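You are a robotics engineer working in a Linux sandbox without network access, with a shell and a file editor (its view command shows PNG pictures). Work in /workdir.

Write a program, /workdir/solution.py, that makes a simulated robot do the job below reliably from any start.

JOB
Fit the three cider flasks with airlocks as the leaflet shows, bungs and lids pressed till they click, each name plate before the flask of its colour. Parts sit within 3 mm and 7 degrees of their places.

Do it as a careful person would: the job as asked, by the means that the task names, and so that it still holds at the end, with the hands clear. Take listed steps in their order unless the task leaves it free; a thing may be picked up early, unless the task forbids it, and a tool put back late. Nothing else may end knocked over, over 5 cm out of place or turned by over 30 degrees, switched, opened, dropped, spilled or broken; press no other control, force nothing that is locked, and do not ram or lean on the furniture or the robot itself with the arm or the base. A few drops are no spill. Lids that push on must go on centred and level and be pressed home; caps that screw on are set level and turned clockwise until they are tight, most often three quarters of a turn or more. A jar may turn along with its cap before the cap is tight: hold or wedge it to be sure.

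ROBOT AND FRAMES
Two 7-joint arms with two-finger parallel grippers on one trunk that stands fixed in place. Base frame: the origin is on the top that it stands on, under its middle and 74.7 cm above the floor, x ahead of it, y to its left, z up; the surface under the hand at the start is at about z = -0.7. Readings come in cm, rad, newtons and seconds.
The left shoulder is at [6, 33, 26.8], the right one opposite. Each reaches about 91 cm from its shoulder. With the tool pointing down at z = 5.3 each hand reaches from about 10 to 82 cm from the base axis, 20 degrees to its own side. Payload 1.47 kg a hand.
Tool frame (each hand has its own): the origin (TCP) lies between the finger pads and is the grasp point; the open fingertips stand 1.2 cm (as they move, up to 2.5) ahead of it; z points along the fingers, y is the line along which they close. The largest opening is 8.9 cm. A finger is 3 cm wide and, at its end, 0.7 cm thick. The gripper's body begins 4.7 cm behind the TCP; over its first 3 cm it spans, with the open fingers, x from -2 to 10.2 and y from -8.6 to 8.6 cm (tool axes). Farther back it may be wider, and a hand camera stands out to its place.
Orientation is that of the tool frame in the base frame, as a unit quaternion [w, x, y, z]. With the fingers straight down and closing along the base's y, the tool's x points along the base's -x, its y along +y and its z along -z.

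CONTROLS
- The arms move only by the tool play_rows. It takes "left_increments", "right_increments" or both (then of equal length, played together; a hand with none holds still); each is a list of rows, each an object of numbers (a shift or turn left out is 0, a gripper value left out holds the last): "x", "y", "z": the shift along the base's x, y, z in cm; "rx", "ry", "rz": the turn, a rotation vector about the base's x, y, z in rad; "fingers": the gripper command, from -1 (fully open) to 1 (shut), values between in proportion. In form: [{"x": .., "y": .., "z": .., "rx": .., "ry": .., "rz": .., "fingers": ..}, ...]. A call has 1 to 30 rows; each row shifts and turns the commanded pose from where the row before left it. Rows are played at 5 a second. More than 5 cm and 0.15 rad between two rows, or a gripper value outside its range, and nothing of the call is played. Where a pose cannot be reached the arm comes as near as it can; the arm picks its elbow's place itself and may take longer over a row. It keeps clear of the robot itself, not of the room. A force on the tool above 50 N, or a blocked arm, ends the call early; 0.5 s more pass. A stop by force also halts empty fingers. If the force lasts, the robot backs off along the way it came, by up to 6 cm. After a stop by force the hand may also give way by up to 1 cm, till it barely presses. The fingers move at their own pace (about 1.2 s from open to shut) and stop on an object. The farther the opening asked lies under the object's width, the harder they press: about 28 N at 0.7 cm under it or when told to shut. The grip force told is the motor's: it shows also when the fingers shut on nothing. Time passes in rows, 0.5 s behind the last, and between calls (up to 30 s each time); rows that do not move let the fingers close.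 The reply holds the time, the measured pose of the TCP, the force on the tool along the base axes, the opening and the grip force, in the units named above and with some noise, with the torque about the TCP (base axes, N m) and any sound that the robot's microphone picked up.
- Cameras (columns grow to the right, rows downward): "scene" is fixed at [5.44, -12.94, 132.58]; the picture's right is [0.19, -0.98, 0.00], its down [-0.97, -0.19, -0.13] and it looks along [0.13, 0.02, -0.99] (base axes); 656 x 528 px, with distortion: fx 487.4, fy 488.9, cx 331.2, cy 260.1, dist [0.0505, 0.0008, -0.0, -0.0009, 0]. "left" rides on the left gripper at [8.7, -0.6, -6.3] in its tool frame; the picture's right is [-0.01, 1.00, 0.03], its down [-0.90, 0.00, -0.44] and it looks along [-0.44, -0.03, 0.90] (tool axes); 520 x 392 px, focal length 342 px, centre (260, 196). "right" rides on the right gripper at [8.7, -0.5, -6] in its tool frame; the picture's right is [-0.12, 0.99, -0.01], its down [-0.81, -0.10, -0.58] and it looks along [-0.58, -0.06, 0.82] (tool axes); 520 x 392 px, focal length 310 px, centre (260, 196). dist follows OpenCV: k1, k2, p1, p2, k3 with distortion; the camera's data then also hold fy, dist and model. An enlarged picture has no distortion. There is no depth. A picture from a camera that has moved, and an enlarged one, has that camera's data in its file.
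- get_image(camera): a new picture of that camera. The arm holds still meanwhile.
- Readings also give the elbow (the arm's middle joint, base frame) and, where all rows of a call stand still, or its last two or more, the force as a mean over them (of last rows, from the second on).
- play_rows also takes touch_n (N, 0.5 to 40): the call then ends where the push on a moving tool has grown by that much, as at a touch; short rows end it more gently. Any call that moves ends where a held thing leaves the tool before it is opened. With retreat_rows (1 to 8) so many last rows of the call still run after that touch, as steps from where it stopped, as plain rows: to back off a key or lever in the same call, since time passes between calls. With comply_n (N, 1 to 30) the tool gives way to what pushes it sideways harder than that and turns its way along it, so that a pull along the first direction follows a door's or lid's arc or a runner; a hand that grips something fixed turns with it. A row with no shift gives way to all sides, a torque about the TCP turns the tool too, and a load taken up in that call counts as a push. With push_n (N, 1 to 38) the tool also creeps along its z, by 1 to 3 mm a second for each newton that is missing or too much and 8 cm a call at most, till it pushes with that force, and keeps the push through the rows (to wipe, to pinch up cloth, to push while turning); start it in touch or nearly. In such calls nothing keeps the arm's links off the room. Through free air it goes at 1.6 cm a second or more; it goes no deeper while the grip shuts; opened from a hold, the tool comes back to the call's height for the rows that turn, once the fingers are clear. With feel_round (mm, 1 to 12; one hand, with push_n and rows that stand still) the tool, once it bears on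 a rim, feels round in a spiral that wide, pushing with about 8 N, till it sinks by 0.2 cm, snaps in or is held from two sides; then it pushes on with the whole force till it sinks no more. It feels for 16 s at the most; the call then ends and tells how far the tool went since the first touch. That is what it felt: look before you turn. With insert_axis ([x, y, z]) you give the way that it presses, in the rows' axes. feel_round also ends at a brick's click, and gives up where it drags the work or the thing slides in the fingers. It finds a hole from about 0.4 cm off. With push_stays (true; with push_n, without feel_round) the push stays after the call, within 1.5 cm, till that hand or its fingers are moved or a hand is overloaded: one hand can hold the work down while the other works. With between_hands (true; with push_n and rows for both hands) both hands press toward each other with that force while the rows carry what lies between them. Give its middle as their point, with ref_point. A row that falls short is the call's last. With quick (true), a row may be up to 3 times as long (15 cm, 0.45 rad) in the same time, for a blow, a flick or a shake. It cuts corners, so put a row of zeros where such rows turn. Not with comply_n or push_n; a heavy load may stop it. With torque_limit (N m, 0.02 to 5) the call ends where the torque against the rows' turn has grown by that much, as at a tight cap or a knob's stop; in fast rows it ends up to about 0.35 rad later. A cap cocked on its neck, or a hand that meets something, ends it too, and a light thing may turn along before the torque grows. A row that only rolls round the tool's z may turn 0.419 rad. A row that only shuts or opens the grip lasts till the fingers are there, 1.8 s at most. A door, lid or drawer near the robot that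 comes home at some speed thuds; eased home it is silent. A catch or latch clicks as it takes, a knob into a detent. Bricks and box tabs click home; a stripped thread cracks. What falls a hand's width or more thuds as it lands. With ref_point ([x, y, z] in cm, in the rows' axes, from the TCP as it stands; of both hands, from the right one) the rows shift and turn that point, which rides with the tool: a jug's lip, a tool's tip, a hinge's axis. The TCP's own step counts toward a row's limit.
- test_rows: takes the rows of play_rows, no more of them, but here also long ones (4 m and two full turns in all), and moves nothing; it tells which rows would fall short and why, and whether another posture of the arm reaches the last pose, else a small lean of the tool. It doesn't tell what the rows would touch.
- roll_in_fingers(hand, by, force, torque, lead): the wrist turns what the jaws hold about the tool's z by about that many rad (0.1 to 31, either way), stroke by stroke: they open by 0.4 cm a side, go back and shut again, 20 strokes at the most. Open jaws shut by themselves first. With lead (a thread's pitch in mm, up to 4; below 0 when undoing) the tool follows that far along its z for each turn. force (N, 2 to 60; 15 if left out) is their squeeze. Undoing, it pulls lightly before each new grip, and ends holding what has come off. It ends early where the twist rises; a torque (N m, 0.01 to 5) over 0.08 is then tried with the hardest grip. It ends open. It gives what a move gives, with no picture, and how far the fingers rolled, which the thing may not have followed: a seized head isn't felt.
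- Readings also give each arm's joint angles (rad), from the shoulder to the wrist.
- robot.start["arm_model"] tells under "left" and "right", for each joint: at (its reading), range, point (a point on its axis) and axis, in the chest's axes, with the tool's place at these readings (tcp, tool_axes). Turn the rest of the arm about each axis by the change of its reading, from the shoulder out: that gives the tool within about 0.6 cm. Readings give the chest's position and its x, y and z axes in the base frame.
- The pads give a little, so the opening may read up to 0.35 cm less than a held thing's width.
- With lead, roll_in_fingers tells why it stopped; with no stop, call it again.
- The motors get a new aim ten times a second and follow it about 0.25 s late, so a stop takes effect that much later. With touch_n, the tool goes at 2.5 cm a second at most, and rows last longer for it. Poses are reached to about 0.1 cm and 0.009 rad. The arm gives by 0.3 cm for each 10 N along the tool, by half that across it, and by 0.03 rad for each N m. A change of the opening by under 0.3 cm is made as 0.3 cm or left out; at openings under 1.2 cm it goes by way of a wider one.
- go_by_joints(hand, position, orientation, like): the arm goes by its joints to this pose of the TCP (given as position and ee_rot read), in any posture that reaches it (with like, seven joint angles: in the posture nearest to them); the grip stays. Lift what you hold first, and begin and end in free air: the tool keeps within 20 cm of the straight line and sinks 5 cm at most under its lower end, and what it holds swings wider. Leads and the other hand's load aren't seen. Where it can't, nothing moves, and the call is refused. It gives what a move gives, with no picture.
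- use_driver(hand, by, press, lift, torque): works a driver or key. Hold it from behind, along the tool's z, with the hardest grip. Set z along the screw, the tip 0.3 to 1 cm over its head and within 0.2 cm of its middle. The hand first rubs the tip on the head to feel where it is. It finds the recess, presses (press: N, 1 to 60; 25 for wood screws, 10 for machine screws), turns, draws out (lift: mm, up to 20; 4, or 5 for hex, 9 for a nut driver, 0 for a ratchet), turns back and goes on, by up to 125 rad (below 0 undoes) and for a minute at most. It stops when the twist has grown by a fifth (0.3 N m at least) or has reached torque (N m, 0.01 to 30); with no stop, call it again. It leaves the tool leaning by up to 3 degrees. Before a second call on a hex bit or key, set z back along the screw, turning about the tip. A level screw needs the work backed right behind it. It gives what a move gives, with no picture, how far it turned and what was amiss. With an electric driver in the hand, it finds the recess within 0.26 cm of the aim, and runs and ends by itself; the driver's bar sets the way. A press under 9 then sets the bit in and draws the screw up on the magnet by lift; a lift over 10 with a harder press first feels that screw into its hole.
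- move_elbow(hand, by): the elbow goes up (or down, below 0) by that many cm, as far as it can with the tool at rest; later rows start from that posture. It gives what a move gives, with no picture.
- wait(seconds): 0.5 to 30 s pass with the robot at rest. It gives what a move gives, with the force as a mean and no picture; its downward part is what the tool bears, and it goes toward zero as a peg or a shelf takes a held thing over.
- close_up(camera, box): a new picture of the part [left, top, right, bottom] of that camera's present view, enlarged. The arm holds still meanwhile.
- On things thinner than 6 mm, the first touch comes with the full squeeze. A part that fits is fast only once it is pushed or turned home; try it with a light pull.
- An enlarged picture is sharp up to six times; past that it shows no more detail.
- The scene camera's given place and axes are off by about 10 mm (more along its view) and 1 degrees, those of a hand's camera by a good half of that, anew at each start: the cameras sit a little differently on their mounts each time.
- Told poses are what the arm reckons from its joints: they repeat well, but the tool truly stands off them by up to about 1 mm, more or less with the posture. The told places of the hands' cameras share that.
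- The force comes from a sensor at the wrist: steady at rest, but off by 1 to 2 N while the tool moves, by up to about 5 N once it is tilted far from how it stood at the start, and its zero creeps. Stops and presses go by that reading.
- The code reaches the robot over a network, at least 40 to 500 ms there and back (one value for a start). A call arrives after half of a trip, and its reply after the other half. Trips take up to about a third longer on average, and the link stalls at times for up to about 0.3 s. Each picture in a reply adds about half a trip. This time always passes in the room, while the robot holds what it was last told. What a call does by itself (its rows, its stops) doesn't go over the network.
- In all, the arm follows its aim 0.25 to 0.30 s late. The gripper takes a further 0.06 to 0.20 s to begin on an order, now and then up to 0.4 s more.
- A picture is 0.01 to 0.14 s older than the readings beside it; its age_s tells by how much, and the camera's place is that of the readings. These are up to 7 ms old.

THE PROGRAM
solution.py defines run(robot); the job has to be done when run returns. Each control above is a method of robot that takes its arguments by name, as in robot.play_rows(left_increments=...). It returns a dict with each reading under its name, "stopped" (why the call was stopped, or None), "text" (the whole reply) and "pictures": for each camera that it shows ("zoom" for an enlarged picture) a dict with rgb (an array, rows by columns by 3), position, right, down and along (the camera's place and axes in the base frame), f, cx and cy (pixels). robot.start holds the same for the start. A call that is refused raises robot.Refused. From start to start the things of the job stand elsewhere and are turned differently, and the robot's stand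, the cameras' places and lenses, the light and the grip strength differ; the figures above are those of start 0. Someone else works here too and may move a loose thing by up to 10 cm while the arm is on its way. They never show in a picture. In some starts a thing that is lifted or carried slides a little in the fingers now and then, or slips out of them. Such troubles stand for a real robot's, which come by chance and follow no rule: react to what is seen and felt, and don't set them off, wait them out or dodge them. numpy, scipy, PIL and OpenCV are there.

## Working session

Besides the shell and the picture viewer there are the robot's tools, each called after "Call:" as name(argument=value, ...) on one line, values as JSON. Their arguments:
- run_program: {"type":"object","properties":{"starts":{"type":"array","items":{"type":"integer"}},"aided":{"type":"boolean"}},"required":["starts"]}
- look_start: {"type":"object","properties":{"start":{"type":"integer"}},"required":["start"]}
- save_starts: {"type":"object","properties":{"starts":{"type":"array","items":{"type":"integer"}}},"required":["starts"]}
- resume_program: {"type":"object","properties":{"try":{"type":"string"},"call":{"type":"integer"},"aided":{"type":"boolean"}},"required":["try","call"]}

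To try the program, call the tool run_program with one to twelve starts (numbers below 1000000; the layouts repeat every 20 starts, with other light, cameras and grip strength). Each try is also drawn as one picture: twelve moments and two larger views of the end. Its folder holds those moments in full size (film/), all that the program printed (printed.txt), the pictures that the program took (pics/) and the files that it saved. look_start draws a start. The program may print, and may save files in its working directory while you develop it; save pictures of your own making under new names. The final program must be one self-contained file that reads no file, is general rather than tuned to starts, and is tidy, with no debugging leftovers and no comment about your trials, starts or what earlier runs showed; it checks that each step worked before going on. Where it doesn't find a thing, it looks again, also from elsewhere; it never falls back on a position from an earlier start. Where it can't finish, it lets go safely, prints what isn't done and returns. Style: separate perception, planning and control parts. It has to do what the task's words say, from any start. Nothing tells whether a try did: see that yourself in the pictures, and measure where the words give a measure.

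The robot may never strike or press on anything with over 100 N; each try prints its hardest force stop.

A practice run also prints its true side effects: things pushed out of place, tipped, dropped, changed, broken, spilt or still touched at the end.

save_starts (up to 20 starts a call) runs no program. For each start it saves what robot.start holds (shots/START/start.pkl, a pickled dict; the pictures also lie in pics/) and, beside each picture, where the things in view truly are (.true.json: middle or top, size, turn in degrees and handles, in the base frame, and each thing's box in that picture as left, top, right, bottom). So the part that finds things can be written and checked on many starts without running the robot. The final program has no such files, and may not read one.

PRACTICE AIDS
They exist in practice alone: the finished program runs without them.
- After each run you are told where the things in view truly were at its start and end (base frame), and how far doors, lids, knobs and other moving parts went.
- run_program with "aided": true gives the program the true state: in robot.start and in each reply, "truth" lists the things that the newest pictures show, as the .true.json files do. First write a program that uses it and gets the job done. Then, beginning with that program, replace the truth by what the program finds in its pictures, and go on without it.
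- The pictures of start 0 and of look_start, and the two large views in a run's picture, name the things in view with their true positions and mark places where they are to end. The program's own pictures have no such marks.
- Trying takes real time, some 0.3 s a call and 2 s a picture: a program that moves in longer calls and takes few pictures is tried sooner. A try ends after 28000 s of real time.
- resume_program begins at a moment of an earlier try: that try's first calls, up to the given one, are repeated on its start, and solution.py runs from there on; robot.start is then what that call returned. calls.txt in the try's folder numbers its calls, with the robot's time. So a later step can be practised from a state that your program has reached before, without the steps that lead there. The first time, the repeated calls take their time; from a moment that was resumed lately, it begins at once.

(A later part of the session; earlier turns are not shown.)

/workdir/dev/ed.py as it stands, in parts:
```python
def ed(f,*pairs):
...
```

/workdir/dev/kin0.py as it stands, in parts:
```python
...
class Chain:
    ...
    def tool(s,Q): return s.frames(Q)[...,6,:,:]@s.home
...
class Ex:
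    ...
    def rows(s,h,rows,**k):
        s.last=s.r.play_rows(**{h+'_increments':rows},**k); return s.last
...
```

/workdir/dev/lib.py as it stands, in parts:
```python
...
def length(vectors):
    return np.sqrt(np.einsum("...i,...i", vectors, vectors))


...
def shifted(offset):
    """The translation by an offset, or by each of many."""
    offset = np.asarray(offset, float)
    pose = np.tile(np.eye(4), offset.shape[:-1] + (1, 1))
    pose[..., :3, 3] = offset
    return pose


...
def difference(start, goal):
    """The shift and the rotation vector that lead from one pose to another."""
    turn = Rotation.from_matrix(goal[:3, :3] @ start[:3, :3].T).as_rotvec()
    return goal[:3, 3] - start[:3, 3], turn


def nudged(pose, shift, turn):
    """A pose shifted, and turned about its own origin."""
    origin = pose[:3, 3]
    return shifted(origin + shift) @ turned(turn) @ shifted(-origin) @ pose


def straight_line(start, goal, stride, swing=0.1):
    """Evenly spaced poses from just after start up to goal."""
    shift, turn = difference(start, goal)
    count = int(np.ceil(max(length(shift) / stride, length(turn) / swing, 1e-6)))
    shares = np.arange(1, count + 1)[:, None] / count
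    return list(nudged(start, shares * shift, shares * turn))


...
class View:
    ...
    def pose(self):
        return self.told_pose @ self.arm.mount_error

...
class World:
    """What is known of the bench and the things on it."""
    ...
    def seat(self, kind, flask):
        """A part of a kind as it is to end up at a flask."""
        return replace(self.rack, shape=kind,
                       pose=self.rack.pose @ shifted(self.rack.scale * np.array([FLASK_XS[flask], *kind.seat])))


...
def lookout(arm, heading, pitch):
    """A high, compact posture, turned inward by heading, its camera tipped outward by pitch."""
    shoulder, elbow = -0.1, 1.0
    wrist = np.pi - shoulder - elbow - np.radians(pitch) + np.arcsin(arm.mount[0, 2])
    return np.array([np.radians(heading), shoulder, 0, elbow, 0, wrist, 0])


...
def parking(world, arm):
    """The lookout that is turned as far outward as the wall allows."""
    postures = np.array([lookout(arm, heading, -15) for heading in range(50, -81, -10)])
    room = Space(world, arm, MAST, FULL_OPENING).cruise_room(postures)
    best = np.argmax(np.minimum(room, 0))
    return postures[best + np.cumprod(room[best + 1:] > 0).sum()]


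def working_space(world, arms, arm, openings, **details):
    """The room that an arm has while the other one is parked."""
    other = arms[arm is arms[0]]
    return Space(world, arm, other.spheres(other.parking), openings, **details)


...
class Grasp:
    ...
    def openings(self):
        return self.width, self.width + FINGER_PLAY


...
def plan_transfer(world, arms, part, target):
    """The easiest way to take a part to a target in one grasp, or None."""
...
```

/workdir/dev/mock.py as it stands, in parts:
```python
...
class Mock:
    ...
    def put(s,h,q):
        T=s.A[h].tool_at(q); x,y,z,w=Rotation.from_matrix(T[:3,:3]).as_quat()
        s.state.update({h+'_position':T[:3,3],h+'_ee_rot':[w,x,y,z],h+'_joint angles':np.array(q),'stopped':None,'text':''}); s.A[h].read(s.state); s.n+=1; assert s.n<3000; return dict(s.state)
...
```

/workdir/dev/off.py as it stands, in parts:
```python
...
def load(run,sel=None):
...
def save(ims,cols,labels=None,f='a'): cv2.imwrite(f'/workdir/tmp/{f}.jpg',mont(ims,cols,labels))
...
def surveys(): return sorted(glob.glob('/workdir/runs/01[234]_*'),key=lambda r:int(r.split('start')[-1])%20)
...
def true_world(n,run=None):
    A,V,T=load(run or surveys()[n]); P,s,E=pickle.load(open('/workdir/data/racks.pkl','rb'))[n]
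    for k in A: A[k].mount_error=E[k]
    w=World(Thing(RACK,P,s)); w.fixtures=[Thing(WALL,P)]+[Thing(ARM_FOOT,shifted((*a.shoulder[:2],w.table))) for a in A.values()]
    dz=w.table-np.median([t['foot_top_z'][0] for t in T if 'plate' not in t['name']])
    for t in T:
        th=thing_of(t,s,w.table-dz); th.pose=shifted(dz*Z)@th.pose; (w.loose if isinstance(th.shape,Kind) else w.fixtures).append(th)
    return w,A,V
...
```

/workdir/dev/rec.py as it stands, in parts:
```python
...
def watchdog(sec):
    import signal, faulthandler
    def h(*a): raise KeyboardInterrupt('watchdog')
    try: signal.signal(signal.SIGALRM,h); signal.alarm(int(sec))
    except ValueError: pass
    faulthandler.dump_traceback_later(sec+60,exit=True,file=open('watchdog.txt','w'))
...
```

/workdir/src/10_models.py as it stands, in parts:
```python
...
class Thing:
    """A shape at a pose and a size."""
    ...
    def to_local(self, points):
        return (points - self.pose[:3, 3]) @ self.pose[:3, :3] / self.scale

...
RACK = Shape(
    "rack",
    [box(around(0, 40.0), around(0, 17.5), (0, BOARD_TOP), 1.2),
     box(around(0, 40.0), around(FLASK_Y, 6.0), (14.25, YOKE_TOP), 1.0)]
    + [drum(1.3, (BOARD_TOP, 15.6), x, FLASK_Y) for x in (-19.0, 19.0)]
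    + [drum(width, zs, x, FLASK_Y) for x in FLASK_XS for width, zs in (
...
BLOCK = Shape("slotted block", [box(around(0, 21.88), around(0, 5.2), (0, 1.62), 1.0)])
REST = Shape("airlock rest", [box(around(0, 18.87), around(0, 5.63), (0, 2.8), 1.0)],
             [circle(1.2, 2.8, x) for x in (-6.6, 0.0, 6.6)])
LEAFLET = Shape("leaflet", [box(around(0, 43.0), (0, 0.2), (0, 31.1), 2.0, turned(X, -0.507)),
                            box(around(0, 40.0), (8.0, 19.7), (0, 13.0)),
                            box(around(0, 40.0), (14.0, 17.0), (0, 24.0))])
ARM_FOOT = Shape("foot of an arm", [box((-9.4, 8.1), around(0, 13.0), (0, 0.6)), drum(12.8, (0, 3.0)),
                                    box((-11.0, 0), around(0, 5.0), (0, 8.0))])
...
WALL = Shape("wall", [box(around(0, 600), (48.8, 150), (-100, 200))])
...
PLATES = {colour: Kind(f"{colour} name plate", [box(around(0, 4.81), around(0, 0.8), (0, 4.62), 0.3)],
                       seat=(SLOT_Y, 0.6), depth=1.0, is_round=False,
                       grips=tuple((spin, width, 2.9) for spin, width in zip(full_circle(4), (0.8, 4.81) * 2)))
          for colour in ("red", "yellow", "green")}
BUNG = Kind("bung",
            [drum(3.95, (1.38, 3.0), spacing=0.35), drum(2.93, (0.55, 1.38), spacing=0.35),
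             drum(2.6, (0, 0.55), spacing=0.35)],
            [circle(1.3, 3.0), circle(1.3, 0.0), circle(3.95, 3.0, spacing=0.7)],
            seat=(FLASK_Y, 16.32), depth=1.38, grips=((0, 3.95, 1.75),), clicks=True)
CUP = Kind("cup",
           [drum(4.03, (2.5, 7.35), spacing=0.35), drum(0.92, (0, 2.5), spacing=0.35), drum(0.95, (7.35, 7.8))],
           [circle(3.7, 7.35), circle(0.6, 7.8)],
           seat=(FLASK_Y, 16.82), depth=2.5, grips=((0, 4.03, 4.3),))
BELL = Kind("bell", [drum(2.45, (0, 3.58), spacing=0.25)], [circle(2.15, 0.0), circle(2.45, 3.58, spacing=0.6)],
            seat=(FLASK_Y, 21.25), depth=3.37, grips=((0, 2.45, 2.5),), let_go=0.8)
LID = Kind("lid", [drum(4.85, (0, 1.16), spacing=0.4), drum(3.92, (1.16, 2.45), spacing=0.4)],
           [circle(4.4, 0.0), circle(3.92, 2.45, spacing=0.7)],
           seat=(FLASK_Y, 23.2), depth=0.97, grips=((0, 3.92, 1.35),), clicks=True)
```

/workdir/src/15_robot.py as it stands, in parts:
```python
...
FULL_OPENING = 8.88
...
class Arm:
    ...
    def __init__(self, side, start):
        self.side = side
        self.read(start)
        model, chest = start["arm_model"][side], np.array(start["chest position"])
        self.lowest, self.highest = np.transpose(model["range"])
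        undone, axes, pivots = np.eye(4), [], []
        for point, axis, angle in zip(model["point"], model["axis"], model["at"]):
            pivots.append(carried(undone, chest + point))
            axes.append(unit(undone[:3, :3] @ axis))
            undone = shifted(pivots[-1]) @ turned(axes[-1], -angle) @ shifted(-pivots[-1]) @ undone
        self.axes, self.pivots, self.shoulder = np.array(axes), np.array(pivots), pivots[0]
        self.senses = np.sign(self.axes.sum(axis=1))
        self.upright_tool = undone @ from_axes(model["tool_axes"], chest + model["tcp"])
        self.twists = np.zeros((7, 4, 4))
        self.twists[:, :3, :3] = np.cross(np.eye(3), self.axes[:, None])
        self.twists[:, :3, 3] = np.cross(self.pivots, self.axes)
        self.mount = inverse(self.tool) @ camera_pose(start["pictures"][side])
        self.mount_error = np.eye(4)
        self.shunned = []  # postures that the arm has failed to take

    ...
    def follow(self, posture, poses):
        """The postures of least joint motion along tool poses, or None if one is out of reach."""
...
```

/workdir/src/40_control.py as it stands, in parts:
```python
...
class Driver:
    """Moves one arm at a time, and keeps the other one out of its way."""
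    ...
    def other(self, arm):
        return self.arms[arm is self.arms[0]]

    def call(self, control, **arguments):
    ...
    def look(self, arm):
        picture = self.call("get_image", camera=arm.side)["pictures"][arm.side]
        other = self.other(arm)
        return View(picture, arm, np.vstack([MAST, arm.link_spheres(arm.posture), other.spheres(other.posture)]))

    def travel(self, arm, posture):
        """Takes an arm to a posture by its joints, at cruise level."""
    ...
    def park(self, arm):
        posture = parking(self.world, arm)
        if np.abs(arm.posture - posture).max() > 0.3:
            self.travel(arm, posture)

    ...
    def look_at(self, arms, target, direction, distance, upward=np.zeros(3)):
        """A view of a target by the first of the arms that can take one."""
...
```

```bash
cd /workdir && cat src/30_planning.py src/40_control.py
```

```text
# ======================================================================================
# Planning: free space and the ways through it
# ======================================================================================

CRUISE_LEVEL = 31.0  # over the table; nothing on it is taller, and all long moves stay above it
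CRUISE_SLACK = 0.3  # how far from their limits the joints stay in long moves
WORK_SLACK = 0.12
LOOK_BACK = 6.0  # how far the hand stands off, along its fingers, to see past them
HAND_MARGIN = 0.25
LINK_MARGIN = 1.5
SELF_MARGIN = 1.5
FAR = 5.0  # clearances are not told apart beyond this


def gaps(spheres, others):
    """The least distance between two sets of spheres, for each of many pairs of sets."""
    here, there = spheres[..., :3], others[..., :3]
    squares = (length(here) ** 2)[..., None] + (length(there) ** 2)[..., None, :]
    apart = np.sqrt(np.maximum(squares - 2 * here @ np.swapaxes(there, -1, -2), 0))
    return (apart - spheres[..., 3:] - others[..., None, :, 3]).min(axis=(-1, -2))


def lookout(arm, heading, pitch):
    """A high, compact posture, turned inward by heading, its camera tipped outward by pitch."""
    shoulder, elbow = -0.1, 1.0
    wrist = np.pi - shoulder - elbow - np.radians(pitch) + np.arcsin(arm.mount[0, 2])
    return np.array([np.radians(heading), shoulder, 0, elbow, 0, wrist, 0])


@dataclass(eq=False)
class Visit:
    """A way down from cruise level: by a pose to look from, and one straight above the goal."""

    arm: Arm
    entry_posture: np.ndarray
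    goal_posture: np.ndarray
    entry: np.ndarray
    look: np.ndarray
    above: np.ndarray
    goal: np.ndarray
    cost: float


class Space:
    """The room that one arm has, with its fingers at one or more openings and perhaps a load."""

    def __init__(self, world, arm, other_arm, openings, load=None, ignore=()):
        self.arm, self.table, self.things = arm, world.table, world.things(but=ignore)
        self.hand = np.vstack([hand_spheres(opening, arm.mount) for opening in np.atleast_1d(openings)])
        self.load = np.pad(load.corners, ((0, 0), (0, 1))) if load else np.empty((0, 4))
        self.load = self.load[::1 + len(self.load) // 30]
        self.robot = np.vstack([MAST, other_arm])

    def from_things(self, spheres):
        centres, radii = spheres[..., :3].reshape(-1, 3), spheres[..., 3].ravel()
        clear = np.full(len(centres), FAR)
        for thing in self.things:
            near = np.flatnonzero(length(centres - thing.middle) < thing.radius + radii + FAR)
            if len(near):
                clear[near] = np.minimum(clear[near], thing.distance(centres[near]) - radii[near])
        return clear.reshape(spheres.shape[:-1]).min(axis=-1, initial=FAR)

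    def height(self, spheres):
        return (spheres[..., 2] - spheres[..., 3]).min(axis=-1) - self.table

    def hand_room(self, tools):
        """The clearance that the hand has to spare at each tool pose."""
        hand = carried_spheres(tools, self.hand)
        return np.minimum(self.from_things(hand) - HAND_MARGIN, FAR * self.height(hand))

    def laden_hand(self, tools):
        return carried_spheres(tools, np.vstack([self.hand, self.load]))

    def arm_room(self, postures):
        """The clearance that the links have to spare, and the whole arm from the robot itself."""
        links, hand = self.arm.link_spheres(postures), self.laden_hand(self.arm.tool_at(postures))
        joints = np.concatenate([[joint] * len(row) for joint, row in LINKS])
        moving = links[:, joints > 0]
        own = np.min([gaps(hand, links[:, joints < 5]), gaps(links[:, joints > 3], links[:, joints < 2]),
                      gaps(hand, self.robot), gaps(moving, self.robot)], axis=0)
        return np.minimum(own - SELF_MARGIN, np.minimum(self.from_things(moving), self.height(moving)) - LINK_MARGIN)

    def cruise_room(self, postures):
        """As arm_room, for a hand and forearm that also have to stay above the cruise level."""
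        forearm = self.arm.link_spheres(postures)[:, -11:]
        outer = np.concatenate([self.laden_hand(self.arm.tool_at(postures)), forearm], axis=1)
        return np.min([self.arm_room(postures) - 1.0, self.from_things(outer) - LINK_MARGIN,
                       self.height(outer) - CRUISE_LEVEL], axis=0)

    def effort(self, postures, start):
        """How awkward each posture is, and how far from a start."""
        travel = np.abs(postures - start) @ (0.25, 0.15, 0.25, 0.1, 0.2, 0.1, 0.08)
        twist = 0.3 * np.abs(postures[:, [2, 4]]).sum(axis=1) + 3 * ramp(postures[:, 1], -0.7, -1.4)
        strain = ramp(self.arm.slack(postures), 0.7, 0.0) + 2 * ramp(postures[:, 3], 1.0, 0.4)
        return travel + twist + strain + sum(4 * ramp(length(postures - bad), 0.9, 0.3) for bad in self.arm.shunned)

    def visit(self, tools, lift, start):
        """The easiest visit to any of some tool poses, or None."""
        aboves = shifted(lift * Z) @ tools
        looks = aboves @ shifted(-LOOK_BACK * Z)
        room = self.hand_room(np.array([tools, (tools + aboves) / 2, aboves, looks])).min(axis=0)
        free = np.flatnonzero(room > 0)
        postures, index = self.arm.solve(tools[free], swivels=16)
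        index = free[index]
        costs = self.effort(postures, start) + ramp(room, 1.0, 0.0)[index]
        order = np.argsort(costs)[:150]
        order = order[(self.arm.slack(postures[order]) > WORK_SLACK) & (self.arm_room(postures[order]) > 0)]
        for _ in range(min(len(order), 6)):
            best, which = order[0], index[order[0]]
            way_out = self.way_out(postures[best], tools[which], aboves[which], looks[which])
            if way_out:
                entry, posture = way_out
                cost = (costs[best] + self.effort(posture[None], start)[0]) / 2
                return Visit(self.arm, posture, postures[best], entry, looks[which], aboves[which], tools[which], cost)
            order = order[length(postures[order] - postures[best]) > 0.5]
            if not len(order):
                break
        return None

    def followed(self, posture, poses):
        """The posture at the end of a row of tool poses, if the arm has room all along it."""
        postures = self.arm.follow(posture, poses)
        if postures is None or self.arm.slack(postures).min() < WORK_SLACK or self.arm_room(postures).min() < 0:
            return None
        return postures[-1] if np.abs(np.diff([posture, *postures], axis=0)).max() < 0.4 else None

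    def way_out(self, posture, goal, above, look):
        """A tool pose at cruise level that straight moves lead to from a goal, and the posture there."""
        posture = self.followed(posture, straight_line(goal, above, 3.0) + straight_line(above, look, 3.0))
        if posture is None:
            return None
        outward = unit((look[:3, 3] - self.arm.shoulder) * (1, 1, 0))
        rise = max(CRUISE_LEVEL + 1.0 - self.height(self.laden_hand(look)), 0.0)
        for out, aside in ((0, 0), (-10, 0), (12, 0), (-20, 0), (22, 0), (8, 20), (8, -20), (-8, 28), (-8, -28)):
            entry = shifted(out * outward + aside * np.cross(Z, outward) + rise * Z) @ look
            poses = np.array(straight_line(look, entry, 3.0))
            if self.from_things(self.laden_hand(poses)).min() > 2 * HAND_MARGIN:
                end = self.followed(posture, poses)
                if end is not None and self.cruises(end[None])[0]:
                    return entry, end
        return None

    def cruises(self, postures):
        """Whether each posture is fit to begin or end a long move."""
        easy = (self.arm.slack(postures) > CRUISE_SLACK) & (postures[:, 1] > -1.1) & (postures[:, 3] > 0.6)
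        return easy & (self.cruise_room(postures) > 0)

    def viewpoints(self, target, direction, distance, upward=np.zeros(3)):
        """Postures at cruise level, best first, from which the camera sees a target.

        They are near the wanted direction and distance, with the picture's top towards upward.
        """
        dome = [np.cos(lean) * Z + np.sin(lean) * level_direction(full_circle(10)) for lean in (0.2, 0.5, 0.8)]
        rays = np.vstack([unit(direction + 1e-3), *dome])
        eyes = target + distance * np.vstack([rays, 1.25 * rays])
        blocked = np.any([thing.hides(target, eyes) & (thing.distance(target[None]) > 1) for thing in self.things], 0)
        x, y, z = unit(target - eyes).T
        aimed = shifted(eyes) @ turned(Z, np.arctan2(y, x)) @ turned(Y, np.arccos(z))
        cameras = (aimed[:, None] @ turned(Z, full_circle(12))).reshape(-1, 4, 4)
        tools = cameras @ inverse(self.arm.mount)
        costs = np.repeat(2.5 * length(eyes - eyes[0]) / distance + 3 * blocked, 12)
        costs += 2 * cameras[:, :3, 1] @ upward + 2 * ramp(tools[:, 2, 2], -0.8, 0.0)
        postures, index = self.arm.solve(tools, swivels=8)
        postures = postures[np.argsort(costs[index] + self.effort(postures, self.arm.posture))[:200]]
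        return postures[self.cruises(postures)]

    def route(self, start, goal):
        """Postures from start to goal with free joint motions between them, or None."""
        needed = min(0.0, self.cruise_room(np.array([start, goal])).min() - 0.2)
        chance = np.random.default_rng(0)
        middle, tucked = (start + goal) / 2, lookout(self.arm, 0, -15)
        tucked[[0, 6]] = middle[[0, 6]]
        detours = [tucked + spread * chance.normal(size=7) for spread in np.linspace(0, 0.6, 40)]
        for vias in [[], [(middle + tucked) / 2]] + [[via] for via in detours if self.arm.slack(via) > CRUISE_SLACK]:
            legs = list(itertools.pairwise([start, *vias, goal]))
            sweeps = [np.linspace(a, b, 2 + int(np.abs(b - a).max() / 0.08)) for a, b in legs]
            if all(self.cruise_room(sweep).min() >= needed for sweep in sweeps):
                return [stop for a, b in legs for stop in self.stops(a, b)]
        return None

    def stops(self, start, goal):
        """Cuts a joint motion into pieces in which the tool stays near the straight line."""
        shares = np.linspace(0, 1, 9)
        for count in range(1, 8):
            stops = np.linspace(start, goal, count + 1)
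            track = self.arm.tool_at(np.linspace(stops[:-1], stops[1:], len(shares)))[..., :3, 3]
            chord = track[0] + shares[:, None, None] * (track[-1] - track[0])
            sag = np.minimum(track[0], track[-1])[:, 2] - track[..., 2]
            if length(track - chord).max() < 14 and sag.max() < 3:
                break
        return list(stops[1:])


def parking(world, arm):
    """The lookout that is turned as far outward as the wall allows."""
    postures = np.array([lookout(arm, heading, -15) for heading in range(50, -81, -10)])
    room = Space(world, arm, MAST, FULL_OPENING).cruise_room(postures)
    best = np.argmax(np.minimum(room, 0))
    return postures[best + np.cumprod(room[best + 1:] > 0).sum()]


def working_space(world, arms, arm, openings, **details):
    """The room that an arm has while the other one is parked."""
    other = arms[arm is arms[0]]
    return Space(world, arm, other.spheres(other.parking), openings, **details)


# ======================================================================================
# Planning: grasps and transfers
# ======================================================================================

FINGER_PLAY = 1.6  # how much wider than a part the fingers open to pass it
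PICK_LIFT = 4.0


@dataclass(eq=False)
class Grasp:
    """A tool pose in the frame of a part, and the part's width there."""

    pose: np.ndarray
    width: float
    cost: float

    @property
    def openings(self):
        return self.width, self.width + FINGER_PLAY


@dataclass(eq=False)
class Transfer:
    """How one arm takes a part to a target."""

    part: Thing
    target: Thing
    grasp: Grasp
    pick: Visit
    place: Visit

    @property
    def cost(self):
        return self.grasp.cost + self.pick.cost + self.place.cost


def is_upright(part):
    return part.pose[2, 2] > 0.8


def grasps(part):
    """Ways to hold a part from its top, the tool leaning about the line along which it closes."""
    found = []
    for (spin, width, low), tilt in itertools.product(part.shape.grips, np.radians(np.arange(-75, 76, 15))):
        lean = abs(tilt)
        corner = np.array([PAD_WIDTH * (2 * lean / np.pi - 0.5), 0, low * part.scale])
        if not is_upright(part):
            underneath = part.middle[2] - part.corners[:, 2].min() - HAND_MARGIN
            corner[0] = min(corner[0], underneath - PAD_WIDTH * np.cos(lean))
            corner[2] += min(corner[0], 0) * np.tan(lean)
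        tip = (corner + PAD_WIDTH / 2 * np.array([np.cos(lean), 0, np.sin(lean)])) * (np.sign(tilt), 1, 1)
        pose = turned(Z, spin) @ shifted(tip) @ turned(Y, np.pi - tilt) @ shifted(-fingertip(width * part.scale) * Z)
        found.append(Grasp(pose, width * part.scale, 0.5 * lean + 1.2 * lean ** 2 + max(tilt, 0)))
    return sorted(found, key=lambda grasp: grasp.cost)


def spun(part):
    """The poses that all put a part in the same place; in one of them its y is level."""
    if not part.shape.is_round:
        return part.pose[None]
    return part.pose @ turned(Z, np.arctan2(part.pose[2, 1], part.pose[2, 0]) + full_circle(24))


def plan_place(world, arms, arm, target, grasp, start, ignore=()):
    space = working_space(world, arms, arm, grasp.openings, load=replace(target, pose=inverse(grasp.pose)), ignore=ignore)
    return space.visit(spun(target) @ grasp.pose, target.shape.depth + 1.2, start)


def plan_transfer(world, arms, part, target):
    """The easiest way to take a part to a target in one grasp, or None."""
    best = None
    for grasp, arm in itertools.product(grasps(part), arms):
        if best and grasp.cost + 1.0 > best.cost:
            break
        space = working_space(world, arms, arm, grasp.openings, load=replace(part, pose=inverse(grasp.pose)), ignore=[part])
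        pick = space.visit(spun(part) @ grasp.pose, PICK_LIFT, arm.posture)
        place = pick and plan_place(world, arms, arm, target, grasp, pick.entry_posture, [part])
        if place and (not best or grasp.cost + pick.cost + place.cost < best.cost):
            best = Transfer(part, target, grasp, pick, place)
    return best


# ======================================================================================
# Control: the arms and their cameras
# ======================================================================================


class Setback(Exception):
    """A step did not work out; what comes next depends on what is then seen."""


class Driver:
    """Moves one arm at a time, and keeps the other one out of its way."""

    def __init__(self, robot, world):
        self.robot, self.world = robot, world
        self.arms = [Arm(side, robot.start) for side in ("left", "right")]

    def other(self, arm):
        return self.arms[arm is self.arms[0]]

    def call(self, control, **arguments):
        try:
            reply = getattr(self.robot, control)(**arguments)
        except self.robot.Refused as refusal:
            raise Setback(f"{control} was refused: {refusal}") from refusal
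        if "left_position" in reply:
            for arm in self.arms:
                arm.read(reply)
        return reply

    def look(self, arm):
        picture = self.call("get_image", camera=arm.side)["pictures"][arm.side]
        other = self.other(arm)
        return View(picture, arm, np.vstack([MAST, arm.link_spheres(arm.posture), other.spheres(other.posture)]))

    def travel(self, arm, posture):
        """Takes an arm to a posture by its joints, at cruise level."""
        other = self.other(arm)
        stops = Space(self.world, arm, other.spheres(other.posture), arm.opening).route(arm.posture, posture)
        if stops is None:
            raise Setback(f"the {arm.side} arm has no free way")
        for stop in stops:
            tool = arm.tool_at(stop)
            x, y, z, w = Rotation.from_matrix(tool[:3, :3]).as_quat().tolist()
            reply = self.call("go_by_joints", hand=arm.side, position=tool[:3, 3].tolist(),
                              orientation=[w, x, y, z], like=stop.tolist())
            if reply["stopped"]:
                raise Setback(reply["stopped"])

    def park(self, arm):
        posture = parking(self.world, arm)
        if np.abs(arm.posture - posture).max() > 0.3:
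            self.travel(arm, posture)

    def space(self, arm, opening, **details):
        other = self.other(arm)
        return Space(self.world, arm, other.spheres(parking(self.world, other)), opening, **details)

    def look_at(self, arms, target, direction, distance, upward=np.zeros(3)):
        """A view of a target by the first of the arms that can take one."""
        for arm in arms:
            postures = self.space(arm, arm.opening).viewpoints(target, direction, distance, upward)
            if len(postures):
                self.park(self.other(arm))
                self.travel(arm, postures[0])
                return self.look(arm)
        raise Setback("no camera can be brought to see a place")
```

```bash
cd /workdir && cat dev/build.py dev/ed.py dev/off.py dev/rec.py dev/mock.py dev/x_survey.py dev/plan_test.py dev/par.sh
```

```text
import glob,sys
src=''.join(open(f).read() for f in sorted(glob.glob('/workdir/src/*.py'))).rstrip()+'\n'
open('/workdir/dev/lib.py','w').write(src)
if len(sys.argv)>1:
    extra=''.join('\n\n'+open(f).read() for f in sys.argv[1:] if f!='final')
    open('/workdir/solution.py','w').write(src+extra)
compile(src,'lib','exec'); print(src.count('\n'),'lines')
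def ed(f,*pairs):
    f='/workdir/src/'+f if '/' not in f else f; s=open(f).read()
    for a,b in zip(pairs[::2],pairs[1::2]):
        if isinstance(a,tuple):
            i=s.index(a[0]); j=s.index(a[1],i+1) if a[1] else len(s); s=s[:i]+b+s[j:]
        else:
            assert s.count(a)==1,(s.count(a),a); s=s.replace(a,b)
    open(f,'w').write(s)
import sys,pickle,time,glob,re; sys.path.insert(0,'/workdir/dev')
from lib import *
import lib
from mont import mont
np.set_printoptions(suppress=True,precision=2,linewidth=170)
def load(run,sel=None):
    L=pickle.load(open(run+'/log.pkl','rb')); A={s:Arm(s,L['start']) for s in('left','right')}; V=[]; T={}
    for i,l in enumerate(L['log']):
        if sel is not None and i not in sel: continue
        for a in A.values(): a.read(l['state'])
        a=A[l['cam']]; o=A['left' if l['cam']=='right' else 'right']
        v=View(l['pic'],a,np.vstack([MAST,a.link_spheres(a.posture),o.spheres(o.posture)])); v.tag=l['tag']; v.truth=l.get('truth'); v.state=l['state']; V.append(v)
        for t in l.get('truth') or []: T[t['name'],tuple(np.round(t['centre'][:2]))]=t
    return A,V,list(T.values())
def draw(v,things,screens=(),k=1,mask=False):
    im=cv2.resize(v.rgb[...,::-1].astype(np.uint8),None,fx=k,fy=k,interpolation=cv2.INTER_CUBIC if k>1 else cv2.INTER_AREA)
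    if mask: cv2.drawContours(im,cv2.findContours(cv2.resize(np.uint8(np.isfinite(v.robot_distance)),None,fx=k,fy=k),1,1)[0],-1,(255,255,0),1)
    for t in things:
        if t is None: continue
        if not any(s.spacing for s in t.shape.solids): P=t.to_world(np.linspace((-100,0,0),(100,0,0),200))
        else: P,_=t.edges(v.eye)
        P=P[v.shows(P,[s for s in screens if s is not t])]
        for u in (v.project(P)+.5)*k-.5: cv2.circle(im,tuple(np.int32(u*16).tolist()),12 if k>1 else 8,(255,0,255),-1,cv2.LINE_AA,4)
    return im
def crop(v,t,things,size=200,screens=()):
    c=v.project(t.middle); r=max(12,1.35*t.radius*v.focal/length(t.middle-v.eye)); k=size/2/r
    M=np.array([[k,0,size/2-k*c[0]],[0,k,size/2-k*c[1]]]); im=cv2.warpAffine(v.rgb[...,::-1].astype(np.uint8),M,(size,size),flags=cv2.INTER_CUBIC)
    for t in things:
        P,_=t.edges(v.eye); P=P[v.shows(P,[s for s in (*screens,v.fingers) if s.shape is not t.shape])]
        for u in v.project(P)@M[:,:2].T+M[:,2]: cv2.circle(im,tuple(np.int32(u*16).tolist()),10,(255,0,255),-1,cv2.LINE_AA,4)
    return im
def err(a): s,t=difference(np.eye(4),a.mount_error); return np.r_[s,np.degrees(t)]
def yaw(t): return np.degrees(np.arctan2(t.pose[1,0],t.pose[0,0]))
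def save(ims,cols,labels=None,f='a'): cv2.imwrite(f'/workdir/tmp/{f}.jpg',mont(ims,cols,labels))
NAMES={'airlock cup':CUP,'airlock bell':BELL,'rubber bung':BUNG,'airlock lid':LID,'red name plate':PLATES['red'],'yellow name plate':PLATES['yellow'],'green name plate':PLATES['green'],'slotted block':BLOCK,'airlock rest':REST}
SCALES={0:1.065,1:.923,2:.981,3:.959,4:1.013,5:1.032,6:.933,7:.928,8:.959,9:1.076,10:.928,11:1.004,12:.946,13:1.047,14:1.0,15:1.043,16:1.0,17:.975,18:.969,19:1.004}
def true_things(T,s):
    out=[]
    for t in T:
        if t['name'] in NAMES and t['tilt']<3:
            out.append(Thing(NAMES[t['name']],shifted((*t['centre'][:2],t['foot_top_z'][0]))@turned(Z,np.radians(t['yaw'])),s))
    return out
def surveys(): return sorted(glob.glob('/workdir/runs/01[234]_*'),key=lambda r:int(r.split('start')[-1])%20)
def thing_of(t,s,table):
    n=t['name']; Y_=turned(Z,np.radians(t['yaw']))
    if n=='leaflet': return Thing(LEAFLET,shifted((*t['centre'][:2],table))@Y_@shifted((0,-t['size'][1]/2,0)),t['size'][0]/43)
    sh=NAMES[n]
    return Thing(sh,shifted(t['centre'])@Y_@turned(X,np.radians(t['tilt']))@shifted(-s*sh.middle),s)
def true_world(n,run=None):
    A,V,T=load(run or surveys()[n]); P,s,E=pickle.load(open('/workdir/data/racks.pkl','rb'))[n]
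    for k in A: A[k].mount_error=E[k]
    w=World(Thing(RACK,P,s)); w.fixtures=[Thing(WALL,P)]+[Thing(ARM_FOOT,shifted((*a.shoulder[:2],w.table))) for a in A.values()]
    dz=w.table-np.median([t['foot_top_z'][0] for t in T if 'plate' not in t['name']])
    for t in T:
        th=thing_of(t,s,w.table-dz); th.pose=shifted(dz*Z)@th.pose; (w.loose if isinstance(th.shape,Kind) else w.fixtures).append(th)
    return w,A,V
def tilt(g): return int(round(np.degrees(np.arccos(np.clip(-g.pose[2,2],-1,1))*(1 if g.pose[2,0]<0 else -1))))
import pickle, time, numpy as np, cv2
def watchdog(sec):
    import signal, faulthandler
    def h(*a): raise KeyboardInterrupt('watchdog')
    try: signal.signal(signal.SIGALRM,h); signal.alarm(int(sec))
    except ValueError: pass
    faulthandler.dump_traceback_later(sec+60,exit=True,file=open('watchdog.txt','w'))
class Rec:
    """records every call and reply"""
    def __init__(s,r): s.r=r; s.start=r.start; s.Refused=r.Refused; s.calls=[]; s.last=r.start; s.log=[]; s.wall=0; s.t0=time.time()
    def __getattr__(s,n):
        def f(**k):
            t=time.time()
            try: r=getattr(s.r,n)(**k)
            except s.Refused as e:
                print('  # refused',n,e); s.calls.append((n,k,str(e))); raise
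            finally: s.wall+=time.time()-t
            s.calls.append((n,k,r))
            if 'left_position' in r: s.last=r
            if n=='go_by_joints':
                q=np.array(r[k['hand']+'_joint angles'])
                if abs(q-k['like']).max()>0.12 or r['stopped']: print('  # joints off',len(s.calls),k['hand'],np.round(k['like'],2),q.round(2),r['stopped'])
            for p in (r.get('pictures') or {}).values():
                s.log.append(dict(cam=k['camera'],tag=f'c{len(s.calls)}',pic=p,state={a:b for a,b in s.last.items() if a not in('pictures','text')},truth=r.get('truth')))
            return r
        return f
    def save(s):
        print(f'  # calls {len(s.calls)} pics {len(s.log)} sim {s.last["t"]:.0f} robot wall {s.wall:.0f} own {time.time()-s.t0-s.wall:.0f}')
        pickle.dump(dict(start=s.start,log=s.log,calls=s.calls),open('log.pkl','wb'))
"""kinematic stand-in: pictures come from the nearest logged view"""
from off import *
class Mock:
    class Refused(Exception): pass
    def __init__(s,run):
        L=pickle.load(open(run+'/log.pkl','rb')); s.start=L['start']; s.L=L['log']; s.state={k:v for k,v in s.start.items() if k!='pictures'}; s.A={k:Arm(k,s.start) for k in('left','right')}; s.n=0
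    def put(s,h,q):
        T=s.A[h].tool_at(q); x,y,z,w=Rotation.from_matrix(T[:3,:3]).as_quat()
        s.state.update({h+'_position':T[:3,3],h+'_ee_rot':[w,x,y,z],h+'_joint angles':np.array(q),'stopped':None,'text':''}); s.A[h].read(s.state); s.n+=1; assert s.n<3000; return dict(s.state)
    def go_by_joints(s,hand,position,orientation,like): return s.put(hand,np.array(like))
    def get_image(s,camera):
        a=s.A[camera]; C=a.tool@a.mount
        return dict(pictures={camera:min((l['pic'] for l in s.L if l['cam']==camera),key=lambda p:length(p['position']-C[:3,3]))})
RACK_SIGHTS = ((-90, 40, 90), (0, 35, 180), (90, 25, -90), (180, 35, 0))
def run(robot):
    import sys; sys.path.insert(0,'/workdir/dev')
    from rec import Rec, watchdog
    watchdog(400); robot=Rec(robot); world=World(); d=Driver(robot,world); V=[]
    try:
        own=lambda a:np.degrees(np.arctan2(*(a.tool[:3,3]-a.shoulder)[1::-1]))*a.senses[0]
        H={a:min(30,own(a)) for a in d.arms}
        for a in sorted(d.arms,key=lambda a:-a.tool[2,3]): d.travel(a,lookout(a,H[a],-12)); V.append(d.look(a))
        fr=sliding(1.2,0.05,0.3,0.04)
        r,sc=find_by_outline([resting(RACK,1,np.eye(4),-.5)],V,(),fr,3.0)
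        calibrate([(r,fr)],V,(),(8,6,4,3,2,1.5)); sc=support(r,V,()); print(round(sc,2))
        if sc<.45: print('NO RACK'); return
        world.rack=r; world.fixtures=[Thing(WALL,r.pose)]+[Thing(ARM_FOOT,shifted((*a.shoulder[:2],world.table))) for a in d.arms]
        R=r.pose[:3,:3]
        for a in sorted(d.arms,key=lambda a:-length(a.shoulder-r.middle)):
            for az,ze,up in np.radians(RACK_SIGHTS):
                try: V.append(d.look_at([a],r.to_world((0,0,7)),R@(np.cos(ze)*Z+np.sin(ze)*level_direction(az)),46,R@level_direction(up)))
                except Setback as e: print(e)
        calibrate([(r,fr)],V,(),(12,10,8,8,6,6,4,3,2,1.5,1.2)); print(r.pose[:3,3].round(2),round(r.scale,3),round(support(r,V,()),2))
        G=world.bench.to_world(np.stack(np.meshgrid(np.arange(-68,69,2.),np.arange(-36,40,2.),[1.]),-1)[:,:,0]); P=G.reshape(-1,3)
        free=np.min([t.distance(P) for t in world.things()],0)>1.5; free&=length(P[:,:2])>7.5
        for k in range(4):
            seen=sum(v.shows(P,world.things()+[v.fingers])*(length(P-v.eye)<95) for v in V); need=np.float32(free&(seen<1)).reshape(G.shape[:2]); B=cv2.GaussianBlur(need,(0,0),6)
            i=np.unravel_index((B*need).argmax(),B.shape)
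            if need.sum()<25: break
            free&=length(P-G[i])>6
            try: V.append(d.look_at(sorted(d.arms,key=lambda a:length(a.shoulder-G[i])),G[i],Z,55))
            except Setback as e: print(e); free&=length(P-G[i])>20
    finally: robot.save()
from off import *
def tilt(g): return int(round(np.degrees(np.arccos(np.clip(-g.pose[2,2],-1,1))*(1 if g.pose[2,0]<0 else -1))))
for n in map(int,sys.argv[1:]):
    w,A,V=true_world(n); arms=list(A.values()); out=[]; t0=time.time()
    for a in arms: a.parking=parking(w,a)
    for kinds in (list(PLATES.values()),[BUNG]*3,[CUP]*3,[BELL]*3,[LID]*3):
        for i,k in enumerate(kinds):
            c=[p for p in w.loose if p.shape is k]
            if not c: out.append('?'); w.fitted[k,i]=w.seat(k,i); continue
            p=min(c,key=lambda p:w.rack.to_local(p.middle)[0]); s=w.seat(k,i)
            T=plan_transfer(w,arms,p,replace(s,pose=shifted(k.let_go*Z)@s.pose))
            out.append('--' if not T else f"{T.pick.arm.side[0]}{tilt(T.grasp)}{'' if k.is_round else 'ef'[int(T.grasp.width<2)]}")
            if T: T.pick.arm.posture=T.place.entry_posture; o=arms[T.pick.arm is arms[0]]; o.posture=o.parking
            w.loose.remove(p); w.fitted[k,i]=s
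        out.append('|')
    print(n,np.degrees([a.parking[0] for a in arms]),len(w.fixtures),' '.join(out),'%.0fs'%(time.time()-t0),flush=True)
#!/bin/bash
# dev/par.sh script : runs the script on layouts 0-9 and 10-19 in parallel
export OMP_NUM_THREADS=1 OPENBLAS_NUM_THREADS=1
timeout 560 python "$@" 0 1 2 3 4 5 6 7 8 9 > /workdir/tmp/p1.txt 2>&1 &
timeout 560 python "$@" 10 11 12 13 14 15 16 17 18 19 > /workdir/tmp/p2.txt 2>&1; wait; cat /workdir/tmp/p1.txt /workdir/tmp/p2.txt
```

```bash
cd /workdir && cat dev/plan_test2.py dev/why.py; ls shots/0 shots/0/pics; python -c "
import json
d=json.load(open('shots/18/pics/'+[f for f in __import__('os').listdir('shots/18/pics') if f.endswith('true.json') and 'scene' in f][0]))
print(json.dumps(d)[:3000])"
```

```text
from off import *
def lab(a,g,k): return f"{a.side[0]}{tilt(g)}"+('' if k.is_round else 'fEFe'[int(round(np.arctan2(-g.pose[0,1],g.pose[1,1])/np.pi*2))%4])
for n in map(int,sys.argv[1:]):
    w,A,V=true_world(n); arms=list(A.values())
    for a in arms: a.parking=parking(w,a)
    for kinds in (list(PLATES.values()),[BUNG]*3,[CUP]*3):
        for i,k in enumerate(kinds):
            c=[p for p in w.loose if p.shape is k]
            p=min(c,key=lambda p:w.rack.to_local(p.middle)[0]); s=w.seat(k,i)
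            if k is not BUNG and not plan_transfer(w,arms,p,s):
                P=[lab(a,g,k) for g in grasps(p) for a in arms if working_space(w,arms,a,g.openings,load=replace(p,pose=inverse(g.pose)),ignore=[p]).visit(spun(p)@g.pose,4,a.posture)]
                S=[lab(a,g,k) for g in grasps(s) for a in arms if plan_place(w,arms,a,s,g,a.posture,[p])]
                print(n,k.name[:6],i,'pick',len(P),*P[:4],'| seat',len(S),*S[:6],flush=True)
            w.loose.remove(p); w.fitted[k,i]=s
from off import *
np.set_printoptions(precision=1)
def lab(a,g,k): return f"{a.side[0]}{tilt(g)}"+('' if k.is_round else 'fEFe'[int(round(np.arctan2(-g.pose[0,1],g.pose[1,1])/np.pi*2))%4])
def parts_of(sp,q):
    a=sp.arm; links,hand=a.link_spheres(q),sp.laden_hand(a.tool_at(q)); j=np.concatenate([[j]*len(r) for j,r in LINKS]); m=links[j>0]
    D=dict(hand_col=gaps(hand,links[j<1]),hand_own=gaps(hand,links[(j<5)&(j>0)]),own=gaps(links[j>3],links[j<2]),hand_rob=gaps(hand,sp.robot),link_rob=gaps(m,sp.robot),thing=sp.from_things(m),h=sp.height(m)); k=min(D,key=D.get); return f'{k} {D[k]:.1f}'
def why(sp,tools,lift):
    ab=shifted(lift*Z)@tools; lk=ab@shifted(-LOOK_BACK*Z); R=sp.hand_room(np.array([tools,ab,lk])); i=R.min(0).argmax()
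    if R[:,i].min()<-1: return None
    s=f'hand {R[:,i]}'
    Q,_=sp.arm.solve(tools[i:i+1],32); Q=Q[sp.arm.slack(Q)>WORK_SLACK]
    if not len(Q): return None
    r=sp.arm_room(Q); q=Q[np.argmax(np.minimum(r,0.01)-1e-3*sp.effort(Q,sp.arm.posture))]; s+=f' n{(r>0).sum()} {q} {parts_of(sp,q)}'
    if r.max()>0:
        F=sp.arm.follow(q,straight_line(tools[i],ab[i],3)+straight_line(ab[i],lk[i],3))
        s+=' look '+('none' if F is None else f'{parts_of(sp,F[-1])} slack {sp.arm.slack(F).min():.2f} out {sum(bool(sp.way_out(q,tools[i],ab[i],lk[i])) for q in Q[r>0])}')
    return s
if __name__=='__main__':
  for arg in sys.argv[1:]:
    n,i=map(int,arg.split(','))
    w,A,V=true_world(n); arms=list(A.values()); k=PLATES['red']; s=w.seat(k,i); print('layout',n,i)
    for a in arms: a.parking=parking(w,a)
    for g in grasps(s):
        for a in arms:
            r=why(working_space(w,arms,a,g.openings,load=replace(s,pose=inverse(g.pose))),spun(s)@g.pose,2.2)
            if r: print('  ',lab(a,g,k),r)
shots/0:
pics
start.pkl

shots/0/pics:
000_left.json
000_left.png
000_left.true.json
000_right.json
000_right.png
000_right.true.json
000_scene.json
000_scene.png
000_scene.true.json
{"time_s": 0.0, "things": [{"name": "airlock cup", "centre": [47.9, -5.1, 3.4], "size": [4.1, 4.1, 7.6], "yaw": 129.0, "tilt": 0, "foot_top_z": [-0.3, 7.2], "box": [277, 202, 298, 227]}, {"name": "airlock bell", "centre": [16.4, -6.4, 1.4], "size": [2.4, 2.4, 3.5], "yaw": -132.0, "tilt": 0, "foot_top_z": [-0.3, 3.1], "box": [263, 356, 277, 369]}, {"name": "red name plate", "centre": [41.3, -63.6, 2.5], "size": [4.6, 0.8, 4.5], "yaw": 138.0, "tilt": 0, "foot_top_z": [0.2, 4.7]}, {"name": "airlock cup", "centre": [37.8, 8.0, 3.4], "size": [4.1, 4.1, 7.6], "yaw": -32.0, "tilt": 0, "foot_top_z": [-0.3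, 7.2], "box": [207, 239, 230, 263]}, {"name": "airlock bell", "centre": [35.3, 21.1, 1.4], "size": [2.4, 2.4, 3.5], "yaw": 87.0, "tilt": 0, "foot_top_z": [-0.3, 3.1], "box": [153, 252, 169, 266]}, {"name": "yellow name plate", "centre": [30.1, -53.5, 2.5], "size": [4.6, 0.8, 4.5], "yaw": 138.0, "tilt": 0, "foot_top_z": [0.2, 4.7], "box": [491, 317, 515, 337]}, {"name": "airlock cup", "centre": [49.1, 19.3, 3.4], "size": [4.1, 4.1, 7.6], "yaw": -162.0, "tilt": 0, "foot_top_z": [-0.3, 7.2], "box": [165, 183, 190, 208]}, {"name": "airlock bell", "centre": [12.6, 7.6, 1.4], "size": [2.4, 2.4, 3.5], "yaw": -44.0, "tilt": 0, "foot_top_z": [-0.3, 3.1], "box": [192, 365, 208, 379]}, {"name": "green name plate", "centre": [35.7, -58.5, 2.5], "size": [4.6, 0.8, 4.5], "yaw": 139.0, "tilt": 0, "foot_top_z": [0.2, 4.7], "box": [517, 298, 532, 314]}, {"name": "rubber bung", "centre": [51.5, -29.7, 1.1], "size": [4.1, 3.9, 2.9], "yaw": -31.0, "tilt": 0, "foot_top_z": [-0.3, 2.6]}, {"name": "airlock lid", "centre": [43.2, 16.1, 0.8], "size": [4.8, 4.8, 2.4], "yaw": 80.0, "tilt": 0, "foot_top_z": [-0.3, 2.0], "box": [181, 219, 203, 241]}, {"name": "rubber bung", "centre": [58.1, -41.7, 1.1], "size": [4.1, 3.9, 2.9], "yaw": -13.0, "tilt": 0, "foot_top_z": [-0.3, 2.6], "box": [451, 188, 466, 207]}, {"name": "airlock lid", "centre": [57.1, -53.3, 0.8], "size": [4.8, 4.8, 2.4], "yaw": -111.0, "tilt": 0, "foot_top_z": [-0.3, 2.0]}, {"name": "rubber bung", "centre": [49.7, -73.7, 1.1], "size": [4.1, 3.9, 2.9], "yaw": 63.0, "tilt": 0, "foot_top_z": [-0.3, 2.6], "box": [591, 241, 613, 261]}, {"name": "airlock lid", "centre": [54.5, -7.9, 0.8], "size": [4.8, 4.8, 2.4], "yaw": 29.0, "tilt": 0, "foot_top_z": [-0.3, 2.0], "box": [295, 186, 317, 207]}, {"name": "leaflet", "centre": [66.1, 19.9, 12.6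], "size": [40.9, 18.8, 25.9], "yaw": -84.0, "tilt": 0, "foot_top_z": [-0.3, 25.5], "box": [59, 42, 286, 175]}]}
```

View /workdir/start0/pics/000_scene.png

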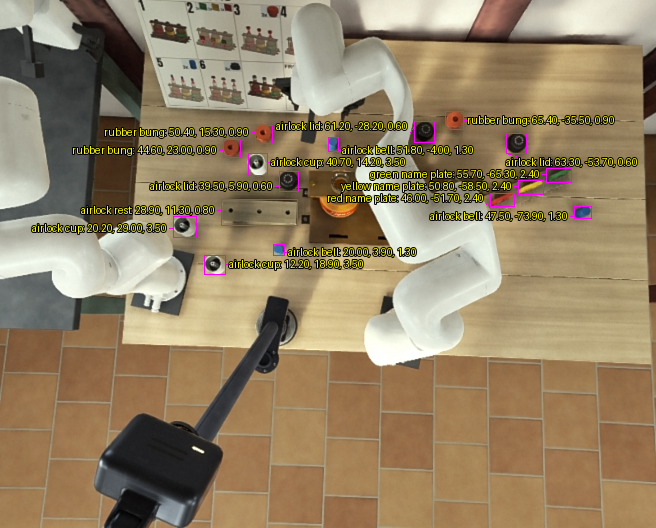

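```bash
cd /workdir && python - <<'E'
import sys; sys.path.insert(0,'dev')
from ed import ed
ed('40_control.py',('    def park(self, arm):','    def look_at('),'''    def park(self, arm):
        if np.abs(arm.posture - arm.parking).max() > 0.3:
            self.travel(arm, arm.parking)

    def space(self, arm, opening, **details):
        return working_space(self.world, self.arms, arm, opening, **details)

    def play(self, arm, rows, **options):
        for first in range(0, len(rows), 30):
            reply = self.call("play_rows", **{f"{arm.side}_increments": rows[first:first + 30]}, **options)
            if reply["stopped"]:
                break
        return reply

    def move(self, arm, goals, stride=3.0, **options):
        """Takes the tool along straight lines through some poses."""
        poses = [arm.tool]
        for goal in goals:
            poses += straight_line(poses[-1], goal, stride)
        steps = [np.concatenate(difference(*pair)).tolist() for pair in itertools.pairwise(poses)]
        return self.play(arm, [dict(zip(("x", "y", "z", "rx", "ry", "rz"), step)) for step in steps], **options)

    def set_fingers(self, arm, opening):
        command = float(np.clip(1 - 2 * opening / FULL_OPENING, -1, 1))
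        return self.play(arm, [{"fingers": command}] * 2)

''')
ed('15_robot.py',"        self.shunned = []","        self.parking = self.posture\n        self.shunned = []")
E
cat > dev/x_mech.py <<'E'
def run(robot):
    import sys,pickle; sys.path.insert(0,'/workdir/dev')
    from rec import Rec, watchdog
    watchdog(1500); robot=Rec(robot)
    W=pickle.load(open('/workdir/tmp/w18.pkl','rb')); SH={s.name:s for s in (RACK,BLOCK,REST,LEAFLET,ARM_FOOT,WALL,BUNG,CUP,BELL,LID,*PLATES.values())}
    mk=lambda t:Thing(SH[t[0]],t[1],t[2])
    w=World(mk(W[0]),[mk(t) for t in W[1]],[mk(t) for t in W[2]]); d=Driver(robot,w)
    def say(tag,r,a,ref):
        s,t=difference(ref,a.tool); txt=r['text']; 
        print(f"   {tag}: t {r['t']:.1f} d {s.round(2)} F {a.force.round(1)} w {a.opening:.2f} g {r[a.side+'_gripper_force']} |",r['stopped'],'|',[k for k in r if not k.startswith(('left','right','chest')) and k not in('t','text','stopped','pictures','truth')])
    try:
        own=lambda a:np.degrees(np.arctan2(*(a.tool[:3,3]-a.shoulder)[1::-1]))*a.senses[0]
        for a in sorted(d.arms,key=lambda a:-a.tool[2,3]): d.travel(a,lookout(a,min(25,own(a)),-12)); a.parking=parking(w,a)
        for kinds in (list(PLATES.values()),[BUNG]*3,[CUP]*3,[BELL]*3,[LID]*3):
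            for i,k in enumerate(kinds):
                p=min([p for p in w.loose if p.shape is k],key=lambda p:w.rack.to_local(p.middle)[0]); s=w.seat(k,i)
                T=plan_transfer(w,d.arms,p,replace(s,pose=shifted(k.let_go*Z)@s.pose))
                if not T: print(k.name,i,'no plan'); continue
                a=T.pick.arm; g=T.grasp; print(k.name,i,a.side,'tilt',round(np.degrees(np.arccos(-g.pose[2,2]))),'call',len(robot.calls))
                d.park(d.other(a)); d.travel(a,T.pick.entry_posture); d.set_fingers(a,g.openings[1])
                d.move(a,[T.pick.look,T.pick.above]); r=d.move(a,[T.pick.goal],0.5,touch_n=5); say('down',r,a,T.pick.goal)
                r=d.set_fingers(a,g.width-(1.5 if k is BUNG else 0.7)); say('grip',r,a,T.pick.goal); w.loose.remove(p)
                r=d.move(a,[T.pick.above],1.0); say('lift',r,a,T.pick.goal); d.move(a,[T.pick.look,T.pick.entry])
                d.travel(a,T.place.entry_posture); off=shifted((0.2*(i==1),0,0)); G=T.place.goal
                d.move(a,[T.place.look,off@T.place.above]); d.move(a,[off@T.place.above]); d.look(a)
                r=d.move(a,[off@shifted(-0.4*Z*(k is not BELL))@G],0.25,touch_n=3); say('touch',r,a,G)
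                if k is not BELL:
                    if i==0 or (i==2 and not k.is_round):
                        for n in range(8):
                            r=d.move(a,[shifted(-0.2*Z)@a.tool]); say('step',r,a,G)
                            if a.force[2]>(30 if k.is_round else 8): break
                    elif i==1: r=d.play(a,[{}]*10,push_n=25 if k.is_round else 8,feel_round=5,insert_axis=[0,0,-1]); say('feel',r,a,G)
                    else:
                        for f in (10,20,36): r=d.play(a,[{}]*8,push_n=f); say('push',r,a,G)
                d.look(a)
                r=d.move(a,[shifted(0.03*max(a.force[2],0)*Z)@a.tool]); say('ease',r,a,G)
                r=d.set_fingers(a,g.openings[1]); say('open',r,a,G); w.fitted[k,i]=s
                d.move(a,[T.place.above,T.place.look]); d.look(a); d.move(a,[T.place.entry])
    except Setback as e: print('SETBACK',e)
    finally: robot.save()
E
python dev/build.py dev/x_mech.py
cat >> dev/mock.py <<'E'
    def play_rows(s,**k):
        h='left' if 'left_increments' in k else 'right'; a=s.A[h]; T=a.tool; P=[]; assert 1<=len(k[h+'_increments'])<=30
        for r in k[h+'_increments']:
            sh=np.array([r.get(c,0) for c in 'xyz']); tu=np.array([r.get('r'+c,0) for c in 'xyz']); assert length(sh)<=5 and length(tu)<=.15
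            T=nudged(T,sh,tu); P.append(T)
            if 'fingers' in r: s.state[h+'_gripper_width']=(1-r['fingers'])*4.44
        q=a.follow(a.posture,P); assert q is not None
        return s.put(h,q[-1])
E
cat > tmp/t.py <<'E'
import sys; sys.path.insert(0,'/workdir/dev')
from mock import *
w,A,V=true_world(18); f=lambda t:(t.shape.name,t.pose,t.scale)
pickle.dump((f(w.rack),[f(t) for t in w.fixtures],[f(t) for t in w.loose]),open('/workdir/tmp/w18.pkl','wb')); print([t.shape.name for t in w.fixtures],len(w.loose))
import os; os.chdir('/workdir/tmp'); sys.path.insert(0,'/workdir'); import solution
solution.run(Mock(surveys()[18]))
E
timeout 300 python tmp/t.py | grep -v '^   '
```

```text
1248 lines
['wall', 'foot of an arm', 'foot of an arm', 'airlock rest', 'leaflet'] 15
red name plate 0 right tilt 0 call 2
yellow name plate 1 right tilt 0 call 30
green name plate 2 right tilt 0 call 49
bung 0 right tilt 0 call 75
bung 1 right tilt 0 call 101
bung 2 right tilt 0 call 120
cup 0 left tilt 0 call 141
cup 1 left tilt 0 call 169
cup 2 right tilt 0 call 188
bell 0 right tilt 15 call 212
bell 1 right tilt 0 call 230
bell 2 right tilt 0 call 248
lid 0 left tilt 0 call 266
lid 1 left tilt 0 call 294
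lid 2 right tilt 0 call 313
  # calls 336 pics 45 sim 0 robot wall 0 own 5
```

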